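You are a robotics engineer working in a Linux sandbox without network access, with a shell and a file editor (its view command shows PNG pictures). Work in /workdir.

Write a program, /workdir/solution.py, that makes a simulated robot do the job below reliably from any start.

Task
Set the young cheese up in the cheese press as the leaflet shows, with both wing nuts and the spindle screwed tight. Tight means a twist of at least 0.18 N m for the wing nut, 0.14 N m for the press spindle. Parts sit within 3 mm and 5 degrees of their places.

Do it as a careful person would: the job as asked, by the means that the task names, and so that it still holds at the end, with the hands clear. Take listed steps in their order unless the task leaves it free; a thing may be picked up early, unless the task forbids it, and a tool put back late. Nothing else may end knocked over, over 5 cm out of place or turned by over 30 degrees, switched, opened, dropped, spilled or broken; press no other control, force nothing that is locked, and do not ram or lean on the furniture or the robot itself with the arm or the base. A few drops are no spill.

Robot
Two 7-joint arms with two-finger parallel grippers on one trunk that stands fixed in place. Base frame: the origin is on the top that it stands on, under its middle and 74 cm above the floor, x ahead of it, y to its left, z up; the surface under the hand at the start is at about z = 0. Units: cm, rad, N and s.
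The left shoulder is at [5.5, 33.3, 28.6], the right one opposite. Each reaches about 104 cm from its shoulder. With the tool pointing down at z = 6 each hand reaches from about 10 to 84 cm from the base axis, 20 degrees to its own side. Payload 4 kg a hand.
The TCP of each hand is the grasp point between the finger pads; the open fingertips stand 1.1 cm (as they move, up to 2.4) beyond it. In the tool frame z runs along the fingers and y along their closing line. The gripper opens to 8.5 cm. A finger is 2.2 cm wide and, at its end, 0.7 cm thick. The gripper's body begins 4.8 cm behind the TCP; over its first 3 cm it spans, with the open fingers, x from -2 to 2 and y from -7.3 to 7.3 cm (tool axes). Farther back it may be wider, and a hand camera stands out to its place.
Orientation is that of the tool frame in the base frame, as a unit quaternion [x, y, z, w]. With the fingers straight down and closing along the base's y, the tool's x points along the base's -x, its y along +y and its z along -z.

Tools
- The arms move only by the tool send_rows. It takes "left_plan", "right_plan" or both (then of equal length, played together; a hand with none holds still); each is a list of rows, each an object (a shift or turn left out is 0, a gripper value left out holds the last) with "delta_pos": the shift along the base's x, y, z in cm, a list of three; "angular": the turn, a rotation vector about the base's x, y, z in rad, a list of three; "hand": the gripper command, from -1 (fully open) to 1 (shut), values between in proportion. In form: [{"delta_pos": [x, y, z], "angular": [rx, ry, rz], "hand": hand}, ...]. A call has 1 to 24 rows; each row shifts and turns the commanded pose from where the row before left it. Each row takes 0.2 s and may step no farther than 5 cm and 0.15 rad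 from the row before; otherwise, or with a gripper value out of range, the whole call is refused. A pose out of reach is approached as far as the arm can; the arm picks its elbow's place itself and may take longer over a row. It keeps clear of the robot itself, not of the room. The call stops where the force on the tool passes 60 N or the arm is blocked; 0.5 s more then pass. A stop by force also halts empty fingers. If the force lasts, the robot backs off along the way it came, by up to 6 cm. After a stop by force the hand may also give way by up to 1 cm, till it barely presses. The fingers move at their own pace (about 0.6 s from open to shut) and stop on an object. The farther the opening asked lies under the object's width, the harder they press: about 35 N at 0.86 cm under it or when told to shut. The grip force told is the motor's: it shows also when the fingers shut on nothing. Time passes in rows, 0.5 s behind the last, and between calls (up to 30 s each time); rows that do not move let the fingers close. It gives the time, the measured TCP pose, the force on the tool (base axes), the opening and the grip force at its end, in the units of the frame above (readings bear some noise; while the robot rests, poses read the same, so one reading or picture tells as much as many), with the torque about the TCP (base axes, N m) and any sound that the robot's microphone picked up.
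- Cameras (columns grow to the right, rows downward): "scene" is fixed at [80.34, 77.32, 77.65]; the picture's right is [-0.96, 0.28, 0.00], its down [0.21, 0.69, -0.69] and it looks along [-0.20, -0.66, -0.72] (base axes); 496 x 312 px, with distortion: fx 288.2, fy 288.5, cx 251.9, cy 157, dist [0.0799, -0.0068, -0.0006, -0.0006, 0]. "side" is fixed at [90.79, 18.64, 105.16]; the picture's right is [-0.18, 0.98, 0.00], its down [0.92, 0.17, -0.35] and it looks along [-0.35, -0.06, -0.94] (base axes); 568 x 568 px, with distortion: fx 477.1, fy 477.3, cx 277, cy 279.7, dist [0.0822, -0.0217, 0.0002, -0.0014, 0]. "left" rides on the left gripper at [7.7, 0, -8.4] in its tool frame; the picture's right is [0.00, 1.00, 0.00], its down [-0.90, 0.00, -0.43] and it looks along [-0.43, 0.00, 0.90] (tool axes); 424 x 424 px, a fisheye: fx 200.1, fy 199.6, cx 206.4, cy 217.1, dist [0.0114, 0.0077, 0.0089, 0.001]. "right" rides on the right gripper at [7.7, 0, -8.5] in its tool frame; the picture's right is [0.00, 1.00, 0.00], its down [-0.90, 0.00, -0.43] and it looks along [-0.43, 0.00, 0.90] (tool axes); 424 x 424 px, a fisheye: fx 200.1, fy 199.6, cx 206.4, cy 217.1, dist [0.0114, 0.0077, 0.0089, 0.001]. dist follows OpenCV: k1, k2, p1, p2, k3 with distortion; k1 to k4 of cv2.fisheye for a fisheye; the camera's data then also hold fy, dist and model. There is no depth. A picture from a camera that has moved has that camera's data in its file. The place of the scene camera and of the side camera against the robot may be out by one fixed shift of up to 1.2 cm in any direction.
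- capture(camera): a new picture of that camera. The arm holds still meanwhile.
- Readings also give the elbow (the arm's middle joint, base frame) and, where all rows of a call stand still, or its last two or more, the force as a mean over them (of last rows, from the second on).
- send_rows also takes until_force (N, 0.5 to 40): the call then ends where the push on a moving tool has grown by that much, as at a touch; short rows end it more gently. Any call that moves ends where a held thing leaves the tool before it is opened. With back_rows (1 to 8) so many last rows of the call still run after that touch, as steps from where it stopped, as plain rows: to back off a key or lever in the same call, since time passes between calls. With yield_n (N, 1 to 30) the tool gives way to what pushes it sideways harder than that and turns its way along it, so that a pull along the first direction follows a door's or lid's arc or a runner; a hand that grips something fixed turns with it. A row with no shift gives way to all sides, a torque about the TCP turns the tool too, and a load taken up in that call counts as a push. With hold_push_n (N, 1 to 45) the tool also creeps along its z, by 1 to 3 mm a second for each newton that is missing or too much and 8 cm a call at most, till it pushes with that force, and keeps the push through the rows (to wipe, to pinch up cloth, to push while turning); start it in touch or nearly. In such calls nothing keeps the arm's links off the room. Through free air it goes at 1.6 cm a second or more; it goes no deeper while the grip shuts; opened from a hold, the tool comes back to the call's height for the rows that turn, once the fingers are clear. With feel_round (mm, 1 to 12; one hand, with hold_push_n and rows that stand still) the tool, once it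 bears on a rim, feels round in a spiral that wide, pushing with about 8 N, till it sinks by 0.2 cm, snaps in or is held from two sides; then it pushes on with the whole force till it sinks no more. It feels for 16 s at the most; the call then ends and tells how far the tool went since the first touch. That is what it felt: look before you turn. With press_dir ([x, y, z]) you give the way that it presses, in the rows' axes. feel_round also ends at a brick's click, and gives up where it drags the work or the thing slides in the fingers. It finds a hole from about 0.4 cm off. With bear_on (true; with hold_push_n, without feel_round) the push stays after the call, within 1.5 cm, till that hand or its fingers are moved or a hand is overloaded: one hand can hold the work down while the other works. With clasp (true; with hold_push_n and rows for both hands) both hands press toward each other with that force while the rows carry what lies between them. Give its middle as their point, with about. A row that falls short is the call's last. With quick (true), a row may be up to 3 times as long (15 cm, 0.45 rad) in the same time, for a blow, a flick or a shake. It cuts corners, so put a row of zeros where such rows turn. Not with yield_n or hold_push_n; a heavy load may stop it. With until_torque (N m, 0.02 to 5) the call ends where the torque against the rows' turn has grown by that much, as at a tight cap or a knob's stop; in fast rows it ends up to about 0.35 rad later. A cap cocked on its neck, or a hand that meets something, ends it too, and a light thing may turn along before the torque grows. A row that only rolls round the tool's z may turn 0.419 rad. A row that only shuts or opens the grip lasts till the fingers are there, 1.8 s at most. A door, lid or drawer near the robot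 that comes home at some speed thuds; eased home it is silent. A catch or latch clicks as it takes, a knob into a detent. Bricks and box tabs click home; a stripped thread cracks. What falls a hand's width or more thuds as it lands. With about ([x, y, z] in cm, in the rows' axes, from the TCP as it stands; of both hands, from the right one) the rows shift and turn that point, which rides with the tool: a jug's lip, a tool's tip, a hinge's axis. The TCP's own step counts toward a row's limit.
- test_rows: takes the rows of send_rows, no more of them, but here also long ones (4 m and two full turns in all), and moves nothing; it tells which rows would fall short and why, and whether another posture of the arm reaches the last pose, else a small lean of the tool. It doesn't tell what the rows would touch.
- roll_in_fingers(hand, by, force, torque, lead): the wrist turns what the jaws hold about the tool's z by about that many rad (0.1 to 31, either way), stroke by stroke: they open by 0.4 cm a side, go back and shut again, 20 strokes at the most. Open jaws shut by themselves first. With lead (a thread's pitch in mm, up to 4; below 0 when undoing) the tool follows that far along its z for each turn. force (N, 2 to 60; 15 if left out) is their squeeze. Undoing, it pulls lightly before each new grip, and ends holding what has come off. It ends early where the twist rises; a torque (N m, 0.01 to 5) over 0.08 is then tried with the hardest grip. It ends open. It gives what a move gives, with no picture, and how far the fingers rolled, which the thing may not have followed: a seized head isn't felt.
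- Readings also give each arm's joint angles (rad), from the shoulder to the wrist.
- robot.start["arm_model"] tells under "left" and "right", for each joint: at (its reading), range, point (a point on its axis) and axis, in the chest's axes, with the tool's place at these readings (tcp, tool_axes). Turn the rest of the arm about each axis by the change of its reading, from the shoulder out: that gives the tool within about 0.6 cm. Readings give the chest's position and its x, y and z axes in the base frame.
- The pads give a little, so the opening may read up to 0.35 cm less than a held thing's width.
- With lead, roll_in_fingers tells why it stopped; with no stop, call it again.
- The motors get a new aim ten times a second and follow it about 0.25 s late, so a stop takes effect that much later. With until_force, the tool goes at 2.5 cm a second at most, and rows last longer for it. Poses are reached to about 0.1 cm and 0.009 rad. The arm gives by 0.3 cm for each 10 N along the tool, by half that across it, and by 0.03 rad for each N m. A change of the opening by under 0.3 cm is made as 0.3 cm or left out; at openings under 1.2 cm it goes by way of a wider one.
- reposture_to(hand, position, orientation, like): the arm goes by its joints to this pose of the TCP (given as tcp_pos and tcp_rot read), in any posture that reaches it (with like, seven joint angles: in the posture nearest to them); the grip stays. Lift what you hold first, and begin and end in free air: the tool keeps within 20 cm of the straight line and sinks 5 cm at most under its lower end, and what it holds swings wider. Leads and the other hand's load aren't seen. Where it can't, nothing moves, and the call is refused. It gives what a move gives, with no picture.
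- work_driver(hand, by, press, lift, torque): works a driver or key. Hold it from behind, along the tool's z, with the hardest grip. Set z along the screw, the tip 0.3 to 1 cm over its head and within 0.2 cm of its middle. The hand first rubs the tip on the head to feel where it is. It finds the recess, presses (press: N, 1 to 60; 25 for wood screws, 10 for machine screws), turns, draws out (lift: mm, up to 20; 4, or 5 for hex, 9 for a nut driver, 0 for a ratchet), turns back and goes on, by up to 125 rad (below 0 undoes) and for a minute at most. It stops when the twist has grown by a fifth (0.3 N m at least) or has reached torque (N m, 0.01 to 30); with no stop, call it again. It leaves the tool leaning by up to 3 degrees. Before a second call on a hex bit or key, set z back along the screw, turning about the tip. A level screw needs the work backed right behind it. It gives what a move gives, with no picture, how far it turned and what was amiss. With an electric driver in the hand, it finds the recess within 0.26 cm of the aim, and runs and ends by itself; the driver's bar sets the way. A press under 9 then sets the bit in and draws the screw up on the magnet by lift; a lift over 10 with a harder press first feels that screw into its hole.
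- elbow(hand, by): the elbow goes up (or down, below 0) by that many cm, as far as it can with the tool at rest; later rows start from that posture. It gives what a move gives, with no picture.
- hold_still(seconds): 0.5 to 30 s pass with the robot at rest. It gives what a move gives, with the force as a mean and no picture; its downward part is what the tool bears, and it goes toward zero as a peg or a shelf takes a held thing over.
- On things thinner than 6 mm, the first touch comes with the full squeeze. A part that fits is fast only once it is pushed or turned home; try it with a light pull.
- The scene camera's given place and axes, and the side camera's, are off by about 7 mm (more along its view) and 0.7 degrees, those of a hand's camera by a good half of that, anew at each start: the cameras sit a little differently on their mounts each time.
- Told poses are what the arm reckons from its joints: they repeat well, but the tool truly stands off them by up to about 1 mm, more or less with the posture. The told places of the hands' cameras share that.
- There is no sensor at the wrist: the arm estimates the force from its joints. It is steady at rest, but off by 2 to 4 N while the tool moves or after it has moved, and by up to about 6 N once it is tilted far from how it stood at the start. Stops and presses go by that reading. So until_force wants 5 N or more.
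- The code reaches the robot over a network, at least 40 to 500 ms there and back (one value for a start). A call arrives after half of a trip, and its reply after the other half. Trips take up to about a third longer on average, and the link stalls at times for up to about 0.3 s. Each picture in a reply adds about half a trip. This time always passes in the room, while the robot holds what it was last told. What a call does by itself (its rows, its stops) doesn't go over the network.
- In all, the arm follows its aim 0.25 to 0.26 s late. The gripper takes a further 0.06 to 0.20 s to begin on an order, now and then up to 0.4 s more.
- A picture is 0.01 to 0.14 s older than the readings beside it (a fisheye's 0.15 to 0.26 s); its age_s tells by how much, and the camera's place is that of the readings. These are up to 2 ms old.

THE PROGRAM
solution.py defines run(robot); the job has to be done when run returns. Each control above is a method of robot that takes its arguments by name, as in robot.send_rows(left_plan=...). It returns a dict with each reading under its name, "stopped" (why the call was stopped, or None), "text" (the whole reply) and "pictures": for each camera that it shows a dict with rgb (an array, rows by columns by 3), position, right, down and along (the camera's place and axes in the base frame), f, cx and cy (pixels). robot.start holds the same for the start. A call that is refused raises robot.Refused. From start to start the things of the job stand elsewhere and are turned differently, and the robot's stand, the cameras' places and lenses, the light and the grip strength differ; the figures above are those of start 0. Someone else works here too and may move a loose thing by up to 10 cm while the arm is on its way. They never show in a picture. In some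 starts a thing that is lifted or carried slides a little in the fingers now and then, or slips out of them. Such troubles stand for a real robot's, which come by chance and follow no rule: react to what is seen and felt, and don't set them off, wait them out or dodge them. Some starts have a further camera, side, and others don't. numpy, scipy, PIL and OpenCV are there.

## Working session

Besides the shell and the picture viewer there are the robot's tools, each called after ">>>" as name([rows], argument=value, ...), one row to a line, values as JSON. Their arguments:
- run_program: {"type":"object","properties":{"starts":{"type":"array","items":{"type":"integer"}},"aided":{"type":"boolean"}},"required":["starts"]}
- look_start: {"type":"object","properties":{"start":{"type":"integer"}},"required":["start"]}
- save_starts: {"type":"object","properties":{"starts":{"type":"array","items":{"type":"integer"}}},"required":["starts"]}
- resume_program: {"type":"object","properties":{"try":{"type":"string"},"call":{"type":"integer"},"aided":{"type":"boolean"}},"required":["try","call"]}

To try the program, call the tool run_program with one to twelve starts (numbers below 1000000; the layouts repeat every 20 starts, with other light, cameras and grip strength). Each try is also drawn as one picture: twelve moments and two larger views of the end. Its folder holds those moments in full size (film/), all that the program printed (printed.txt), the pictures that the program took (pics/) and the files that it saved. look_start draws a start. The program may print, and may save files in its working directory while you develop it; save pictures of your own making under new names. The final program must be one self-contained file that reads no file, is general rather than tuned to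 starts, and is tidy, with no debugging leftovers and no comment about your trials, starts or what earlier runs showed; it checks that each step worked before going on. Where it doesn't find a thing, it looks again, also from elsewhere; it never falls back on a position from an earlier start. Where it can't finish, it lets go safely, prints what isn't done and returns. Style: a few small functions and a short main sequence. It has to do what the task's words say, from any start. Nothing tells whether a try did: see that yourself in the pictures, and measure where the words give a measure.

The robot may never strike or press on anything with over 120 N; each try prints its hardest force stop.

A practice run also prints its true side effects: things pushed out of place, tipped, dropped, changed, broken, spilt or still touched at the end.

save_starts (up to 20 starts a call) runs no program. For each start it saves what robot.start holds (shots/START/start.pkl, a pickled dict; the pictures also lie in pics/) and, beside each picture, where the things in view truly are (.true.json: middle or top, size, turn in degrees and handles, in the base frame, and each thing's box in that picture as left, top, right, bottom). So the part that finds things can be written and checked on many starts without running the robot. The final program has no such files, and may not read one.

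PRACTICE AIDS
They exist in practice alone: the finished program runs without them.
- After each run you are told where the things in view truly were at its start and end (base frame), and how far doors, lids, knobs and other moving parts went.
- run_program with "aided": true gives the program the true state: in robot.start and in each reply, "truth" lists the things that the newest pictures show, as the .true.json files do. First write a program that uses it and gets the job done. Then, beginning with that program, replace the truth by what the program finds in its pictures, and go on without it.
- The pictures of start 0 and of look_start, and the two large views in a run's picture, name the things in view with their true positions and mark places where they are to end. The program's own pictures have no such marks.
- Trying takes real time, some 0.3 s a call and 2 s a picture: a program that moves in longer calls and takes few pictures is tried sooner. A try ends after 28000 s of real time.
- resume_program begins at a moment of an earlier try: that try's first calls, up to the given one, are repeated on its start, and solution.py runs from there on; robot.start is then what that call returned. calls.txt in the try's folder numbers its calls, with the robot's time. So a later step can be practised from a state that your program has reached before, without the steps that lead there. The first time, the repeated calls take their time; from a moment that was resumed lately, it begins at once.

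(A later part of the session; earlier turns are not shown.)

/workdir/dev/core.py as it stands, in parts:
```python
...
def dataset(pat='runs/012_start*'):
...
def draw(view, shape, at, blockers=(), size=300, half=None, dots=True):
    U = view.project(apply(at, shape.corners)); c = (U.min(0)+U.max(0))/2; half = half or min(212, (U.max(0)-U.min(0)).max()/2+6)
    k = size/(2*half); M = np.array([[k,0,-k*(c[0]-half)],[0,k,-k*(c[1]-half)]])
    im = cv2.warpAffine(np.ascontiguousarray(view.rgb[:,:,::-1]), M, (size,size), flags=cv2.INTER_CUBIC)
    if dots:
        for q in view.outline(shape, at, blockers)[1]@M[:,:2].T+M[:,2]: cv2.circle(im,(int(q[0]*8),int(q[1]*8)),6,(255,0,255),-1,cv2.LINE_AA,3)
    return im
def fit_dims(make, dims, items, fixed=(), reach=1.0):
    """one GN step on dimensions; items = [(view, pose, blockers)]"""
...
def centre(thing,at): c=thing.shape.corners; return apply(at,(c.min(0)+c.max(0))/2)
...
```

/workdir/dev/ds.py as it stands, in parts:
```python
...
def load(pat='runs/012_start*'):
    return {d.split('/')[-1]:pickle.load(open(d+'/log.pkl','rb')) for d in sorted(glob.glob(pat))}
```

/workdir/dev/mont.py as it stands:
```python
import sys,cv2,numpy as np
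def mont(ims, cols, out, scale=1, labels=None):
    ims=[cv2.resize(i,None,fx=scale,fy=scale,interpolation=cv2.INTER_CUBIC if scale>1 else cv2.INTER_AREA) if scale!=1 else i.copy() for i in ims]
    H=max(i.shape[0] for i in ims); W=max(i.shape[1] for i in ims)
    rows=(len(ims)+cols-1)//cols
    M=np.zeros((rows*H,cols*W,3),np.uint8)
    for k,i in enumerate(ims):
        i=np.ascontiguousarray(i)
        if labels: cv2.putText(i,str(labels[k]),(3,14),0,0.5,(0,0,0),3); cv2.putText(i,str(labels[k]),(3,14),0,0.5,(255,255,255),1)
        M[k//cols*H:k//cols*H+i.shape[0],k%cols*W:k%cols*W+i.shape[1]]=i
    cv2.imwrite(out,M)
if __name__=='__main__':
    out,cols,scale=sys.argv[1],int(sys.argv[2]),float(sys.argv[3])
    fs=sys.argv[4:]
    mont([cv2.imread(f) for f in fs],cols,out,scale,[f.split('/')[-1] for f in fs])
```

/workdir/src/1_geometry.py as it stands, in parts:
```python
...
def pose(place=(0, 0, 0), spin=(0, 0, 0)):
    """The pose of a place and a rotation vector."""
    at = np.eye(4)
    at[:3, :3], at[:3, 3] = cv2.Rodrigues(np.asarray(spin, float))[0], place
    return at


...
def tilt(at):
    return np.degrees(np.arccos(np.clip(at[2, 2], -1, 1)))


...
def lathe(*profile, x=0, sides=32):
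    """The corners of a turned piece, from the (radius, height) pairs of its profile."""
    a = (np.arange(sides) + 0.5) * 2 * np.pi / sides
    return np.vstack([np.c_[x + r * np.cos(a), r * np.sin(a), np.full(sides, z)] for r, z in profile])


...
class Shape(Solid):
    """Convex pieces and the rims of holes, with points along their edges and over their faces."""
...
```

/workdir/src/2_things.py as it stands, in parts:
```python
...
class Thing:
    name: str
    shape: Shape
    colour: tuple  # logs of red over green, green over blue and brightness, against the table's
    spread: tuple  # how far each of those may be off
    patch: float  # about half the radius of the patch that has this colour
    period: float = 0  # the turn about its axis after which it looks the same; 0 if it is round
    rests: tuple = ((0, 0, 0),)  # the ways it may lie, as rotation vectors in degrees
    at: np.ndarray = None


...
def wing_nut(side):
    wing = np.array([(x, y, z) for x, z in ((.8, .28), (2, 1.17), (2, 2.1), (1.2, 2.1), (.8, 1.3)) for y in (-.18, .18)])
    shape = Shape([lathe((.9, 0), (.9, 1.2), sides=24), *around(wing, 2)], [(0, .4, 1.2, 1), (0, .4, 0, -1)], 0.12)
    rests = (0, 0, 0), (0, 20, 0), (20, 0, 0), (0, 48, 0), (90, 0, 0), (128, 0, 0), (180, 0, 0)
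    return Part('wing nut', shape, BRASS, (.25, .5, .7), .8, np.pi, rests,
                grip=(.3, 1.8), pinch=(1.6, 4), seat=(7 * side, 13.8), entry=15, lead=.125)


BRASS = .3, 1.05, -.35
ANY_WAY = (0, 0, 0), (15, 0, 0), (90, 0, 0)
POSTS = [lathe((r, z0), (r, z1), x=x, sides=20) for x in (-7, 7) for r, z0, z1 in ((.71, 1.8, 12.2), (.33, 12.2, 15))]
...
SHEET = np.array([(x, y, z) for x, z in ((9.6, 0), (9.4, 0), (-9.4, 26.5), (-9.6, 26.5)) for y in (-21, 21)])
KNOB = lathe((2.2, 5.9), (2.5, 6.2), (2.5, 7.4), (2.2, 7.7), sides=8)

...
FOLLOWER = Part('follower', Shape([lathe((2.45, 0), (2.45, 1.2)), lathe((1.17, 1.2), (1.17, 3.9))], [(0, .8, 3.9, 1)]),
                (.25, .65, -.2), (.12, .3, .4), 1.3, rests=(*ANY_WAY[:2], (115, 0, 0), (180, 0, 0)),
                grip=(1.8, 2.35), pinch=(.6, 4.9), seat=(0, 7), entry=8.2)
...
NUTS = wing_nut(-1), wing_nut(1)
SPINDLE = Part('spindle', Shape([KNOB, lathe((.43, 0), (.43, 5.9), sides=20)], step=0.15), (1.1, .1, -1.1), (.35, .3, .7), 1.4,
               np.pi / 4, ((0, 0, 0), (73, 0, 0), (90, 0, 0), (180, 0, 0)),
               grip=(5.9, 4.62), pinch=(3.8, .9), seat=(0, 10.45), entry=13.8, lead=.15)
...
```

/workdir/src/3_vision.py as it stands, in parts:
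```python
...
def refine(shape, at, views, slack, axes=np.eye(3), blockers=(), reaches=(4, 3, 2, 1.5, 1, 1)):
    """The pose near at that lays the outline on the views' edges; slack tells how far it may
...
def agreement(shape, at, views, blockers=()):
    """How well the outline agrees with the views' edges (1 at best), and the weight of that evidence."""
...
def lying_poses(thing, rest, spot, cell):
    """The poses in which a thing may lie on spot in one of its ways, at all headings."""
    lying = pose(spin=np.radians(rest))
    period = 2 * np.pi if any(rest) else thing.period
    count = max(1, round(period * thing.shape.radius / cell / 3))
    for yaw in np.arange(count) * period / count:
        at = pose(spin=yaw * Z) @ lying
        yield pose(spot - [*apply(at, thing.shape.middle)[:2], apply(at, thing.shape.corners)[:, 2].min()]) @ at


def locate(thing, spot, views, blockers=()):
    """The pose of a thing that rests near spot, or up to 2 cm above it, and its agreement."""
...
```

View /workdir/tmp/a.png

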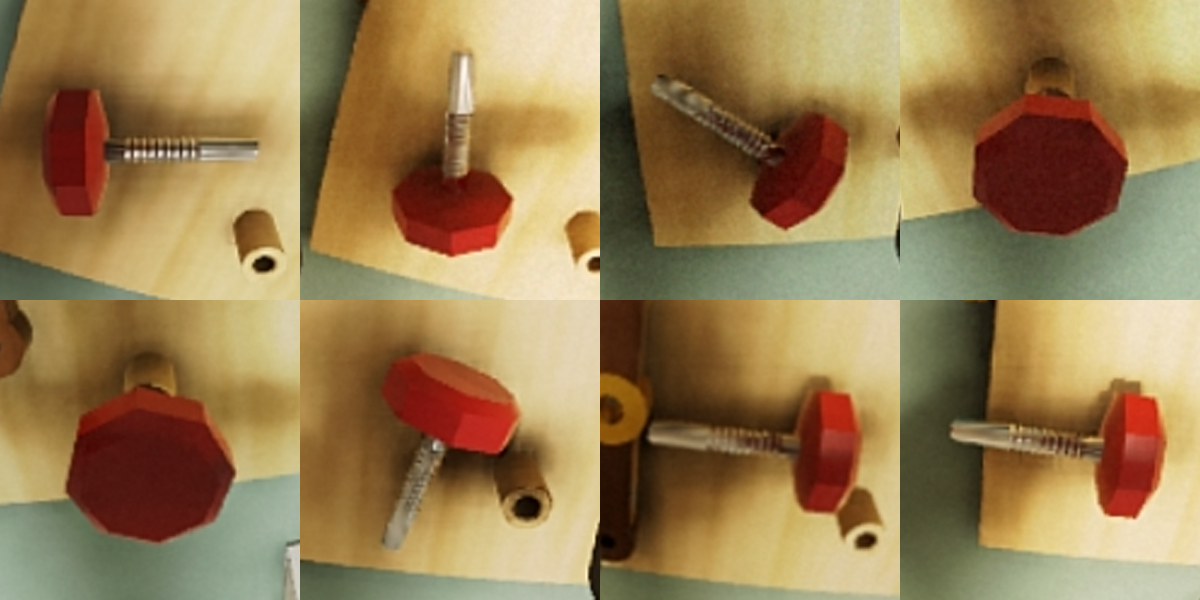

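```bash
cd /workdir && python3 - <<'EOF'
import re
p='src/2_things.py'; s=open(p).read()
s=s.replace("rests: tuple = ((0, 0, 0),)  # the ways it may lie, as rotation vectors in degrees","rests: tuple = ((0, 0),)  # the ways it may lie: degrees by which it is tipped, and rolled about its axis")
s=s.replace("rests = (0, 0, 0), (0, 20, 0), (20, 0, 0), (0, 48, 0), (90, 0, 0), (128, 0, 0), (180, 0, 0)","rests = (0, 0), (20, 0), (20, 90), (48, 90), (90, 0), (128, 0), (180, 0)")
s=s.replace("ANY_WAY = (0, 0, 0), (15, 0, 0), (90, 0, 0)","ANY_WAY = (0, 0), (15, 0), (90, 0)")
s=s.replace("(115, 0, 0), (180, 0, 0)),","(115, 0), (180, 0)),")
s=s.replace("((0, 0, 0), (73, 0, 0), (90, 0, 0), (180, 0, 0))","((0, 0), (73, 0), (90, 0), (90, 22.5), (180, 0))")
open(p,'w').write(s)
p='src/3_vision.py'; s=open(p).read()
s=s.replace("    lying = pose(spin=np.radians(rest))\n","    lying = pose(spin=np.radians(rest[0]) * X) @ pose(spin=np.radians(rest[1]) * Z)\n")
open(p,'w').write(s)
EOF
cat > dev/h6.py <<'EOF'
from core import *
D=dataset(); C=pickle.load(open('tmp/cal.pkl','rb')); res=pickle.load(open('tmp/loc.pkl','rb')); G=[]
for (s,k),r in res.items():
    if r[0]!='spindle': continue
    d=D[s];H,P,Lf=C[s]
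    for kk,h in d['hands'].items(): h.mount,h.tint=H[kk]
    L=[l for l in d['log'] if l['tag'] not in('survey','cal')]; V=[l['view'] for l in L[k:k+2]]
    at,fit=locate(SPINDLE,np.r_[r[3]['centre'][:2],0],V); G.append([s,V,at,r[3]]); print(s,'%.2f'%fit,centre(SPINDLE,at)-r[3]['centre'],tilt(at).round())
def make(r0,z0,r1,z1,z2,r3,z3,rs): return Shape([lathe((r0,z0),(r1,z1),(r1,z2),(r3,z3),sides=8),lathe((rs,0),(rs,z0),sides=20)],step=.15)
dims=dict(r0=1.9,z0=5.9,r1=2.5,z1=6.4,z2=7.4,r3=2.2,z3=7.7,rs=.43)
for it in range(10):
    S=make(**dims)
    for g in G: g[2]=refine(S,g[2],g[1],(1,1,1,.2,.2,.2),reaches=(2,1.5,1))
    dims,m=fit_dims(make,dims,[(v,g[2],()) for g in G for v in g[1]],reach=2.5 if it<5 else 1.2)
    if it%3==0: print(round(m,3),{k:round(float(v),2) for k,v in dims.items()})
for s,V,at,t in G: print(s,'%.2f'%agreement(S,at,V)[0],centre(SPINDLE,at)-t['centre'],tilt(at).round())
mont([draw(v,S,g[2],half=56) for g in G[:8] for v in g[1][1:]],4,'tmp/a.png')
EOF
python3 dev/h6.py
```

```text
20 0.72 [ 0.07 -0.04 -0.01] 90.0
21 0.63 [ 0.05  0.02 -0.09] 90.0
22 0.64 [ 0.05  0.02 -0.06] 88.0
23 0.61 [ 0.08  0.02 -0.13] 2.0
24 0.63 [ 0.09  0.01 -0.09] 2.0
25 0.68 [-0.08  0.08  0.03] 90.0
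27 0.65 [0.03 0.16 0.03] 92.0
30 0.66 [-0.01  0.1   0.06] 90.0
31 0.62 [0.14 0.03 0.12] 179.0
37 0.72 [-0.07 -0.09  0.01] 89.0
0.701 {'r0': 1.88, 'z0': 5.87, 'r1': 2.49, 'z1': 6.27, 'z2': 7.45, 'r3': 2.06, 'z3': 7.77, 'rs': 0.41}
0.451 {'r0': 1.56, 'z0': 5.85, 'r1': 2.49, 'z1': 6.23, 'z2': 7.45, 'r3': 2.02, 'z3': 7.8, 'rs': 0.38}
0.335 {'r0': 1.33, 'z0': 5.87, 'r1': 2.49, 'z1': 6.22, 'z2': 7.43, 'r3': 2.01, 'z3': 7.8, 'rs': 0.38}
0.33 {'r0': 1.22, 'z0': 5.86, 'r1': 2.49, 'z1': 6.22, 'z2': 7.42, 'r3': 2.01, 'z3': 7.79, 'rs': 0.37}
20 0.78 [ 0.08 -0.03 -0.07] 89.0
21 0.71 [ 0.06  0.02 -0.08] 89.0
22 0.71 [ 0.13 -0.   -0.06] 89.0
23 0.70 [ 0.03  0.03 -0.07] 1.0
24 0.71 [ 0.04  0.01 -0.05] 1.0
25 0.72 [-0.11  0.1   0.13] 90.0
27 0.75 [ 0.03  0.07 -0.15] 88.0
30 0.73 [0.01 0.12 0.07] 91.0
31 0.86 [0.18 0.05 0.12] 180.0
37 0.73 [-0.03 -0.13 -0.02] 90.0
```

View /workdir/tmp/a.png

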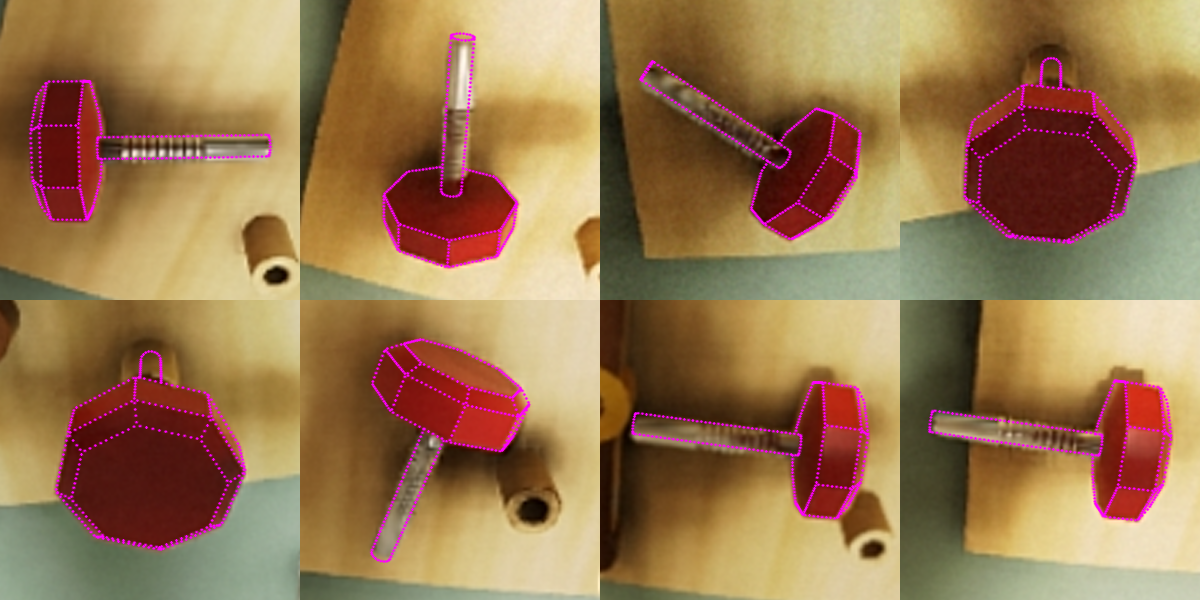

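```bash
cd /workdir && python3 - <<'EOF'
p='src/2_things.py'; s=open(p).read()
s=s.replace("KNOB = lathe((2.2, 5.9), (2.5, 6.2), (2.5, 7.4), (2.2, 7.7), sides=8)","KNOB = lathe((1.2, 5.86), (2.5, 6.22), (2.5, 7.42), (2, 7.78), sides=8)").replace("lathe((.43, 0), (.43, 5.9), sides=20)","lathe((.39, 0), (.39, 5.86), sides=20)")
open(p,'w').write(s)
EOF
cat runs/*/printed.txt | grep -a -i -o "STOP .*\|the held[^']*" | cut -c1-170 | sed 's/[0-9.]\+/N/g' | sort | uniq -c | sort -rn | head; ls runs | tail -15; ls runs/012_start20; head -c 1200 runs/012_start20/calls.txt; python3 -c "
import pickle;d=pickle.load(open('runs/012_start20/log.pkl','rb'));l=d['log'][5];print(l['p'],{k:v for k,v in l['pic'].items() if k!='rgb'}); print(d['start']['text'] if 'text' in d['start'] else '')" | cut -c1-900
```

```text
      5 STOP stopped in row N (right hand): the force on the tool changed by as much as was asked; the commanded pose now lies on the row's line, as far along as the tool got
      3 STOP stopped in row N (left hand): the force on the tool changed by as much as was asked; the commanded pose now lies on the row's line, as far along as the tool got
      2 STOP nd): the force on the tool changed by as much
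      1 STOP stopped in row N (right hand): the torque grew by the amount asked; the commanded pose is now the measured one
      1 STOP stopped in row N (left hand): the held thing left the tool; the commanded pose is now the measured one
      1 STOP stopped in row N (left hand): the force on the tool passed its limit at N N (the readings are from after the stop); the commanded pose is now the measured one
      1 STOP hand): the torque grew by the amount asked; t
      1 STOP hand): the force on the tool changed by as mu
012_start22
012_start23
012_start24
012_start25
012_start27
012_start30
012_start31
012_start37
013_start0
014_start0
015_start0
016_start0
017_start0
018_start0
019_start0
calls.txt
film
film.png
log.pkl
pics
printed.txt
solution.py
1 1.2 s send_rows
2 9.5 s reposture_to
3 11.2 s send_rows
4 20.4 s reposture_to
5 22.4 s send_rows
6 23.1 s capture
7 26.0 s send_rows
8 26.5 s capture
9 30.0 s send_rows
10 30.5 s capture
11 35.0 s send_rows
12 35.5 s capture
13 39.9 s send_rows
14 40.5 s capture
15 43.5 s send_rows
16 44.0 s capture
17 48.4 s send_rows
18 48.9 s capture
19 50.8 s send_rows
20 54.0 s send_rows
21 55.7 s send_rows
22 56.2 s capture
23 58.2 s send_rows
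24 58.6 s capture
25 60.7 s send_rows
26 63.5 s send_rows
27 65.4 s send_rows
28 65.9 s capture
29 67.8 s send_rows
30 68.4 s capture
31 70.6 s send_rows
32 73.1 s send_rows
33 74.5 s send_rows
34 75.1 s capture
35 77.0 s send_rows
36 77.5 s capture
37 79.1 s send_rows
38 81.8 s send_rows
39 83.8 s send_rows
40 84.3 s capture
41 86.4 s send_rows
42 87.0 s capture
43 89.2 s send_rows
44 92.2 s send_rows
45 94.2 s send_rows
46 94.7 s capture
47 97.5 s send_rows
48 98.0 s capture
49 104.0 s send_rows
50 105.2 s send_rows
51 105.7 s capture
52 110.1 s send_rows
53 110.6 s capture
54 115.1 s send_rows
55 115.6 s capture
56 118.6 s send_rows
57 119.1 s capture
58 123.5 s send_rows
59 123.9 s capture
60 125.8 s send_rows
61 129.7 s send_rows
62 131.5 s send_[43.55 14.82 18.5 ] {'position': array([46.54,  7.66, 27.01]), 'right': array([-0.9257, -0.3782,  0.    ]), 'down': array([-0.3417,  0.8363,  0.4287]), 'along': array([-0.1621,  0.3969, -0.9034]), 'f': 200.1, 'cx': 206.4, 'cy': 217.1, 'fy': 199.6, 'dist': array([0.0114, 0.0077, 0.0089, 0.001 ]), 'model': 'fisheye', 'age_s': 0.178}
t: 0.0
left_tcp_pos: [40.21, 36.66, 35.08]
left_tcp_rot: [0.0, 1.0, 0.0, 0.002]
left_force: [0.0, 0.0, 0.0]
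left_wrist_torque: [0.0, 0.0, 0.0]
left_grip_width: 8.53
left_finger_force: 0.0
left_joint angles: [1.925, -0.646, 1.274, 1.665, 0.62, 1.669, 2.492]
left_elbow: [15.57, 56.0, 62.49]
right_tcp_pos: [49.9, -33.53, 24.43]
right_tcp_rot: [0.0, 1.0, 0.0, 0.0]
right_force: [0.0, 0.0, 0.0]
right_wrist_torque: [0.0, 0.0, 0.0]
right_grip_width: 8.53
right_finger_force: 0.1
right_joint angles: [-0.628, 0.541, -0.963, 1.592, 0.463, 1.253, 2.726]
right_elbow: [22.7, -46.2, 64.89]
chest position: [0.01, 0.02, 28.56]
chest axes: [[1.0, 0.0, 0.0], [0.0, 1.0, 0.0], [0.0, 0.0, 1.0]]
```

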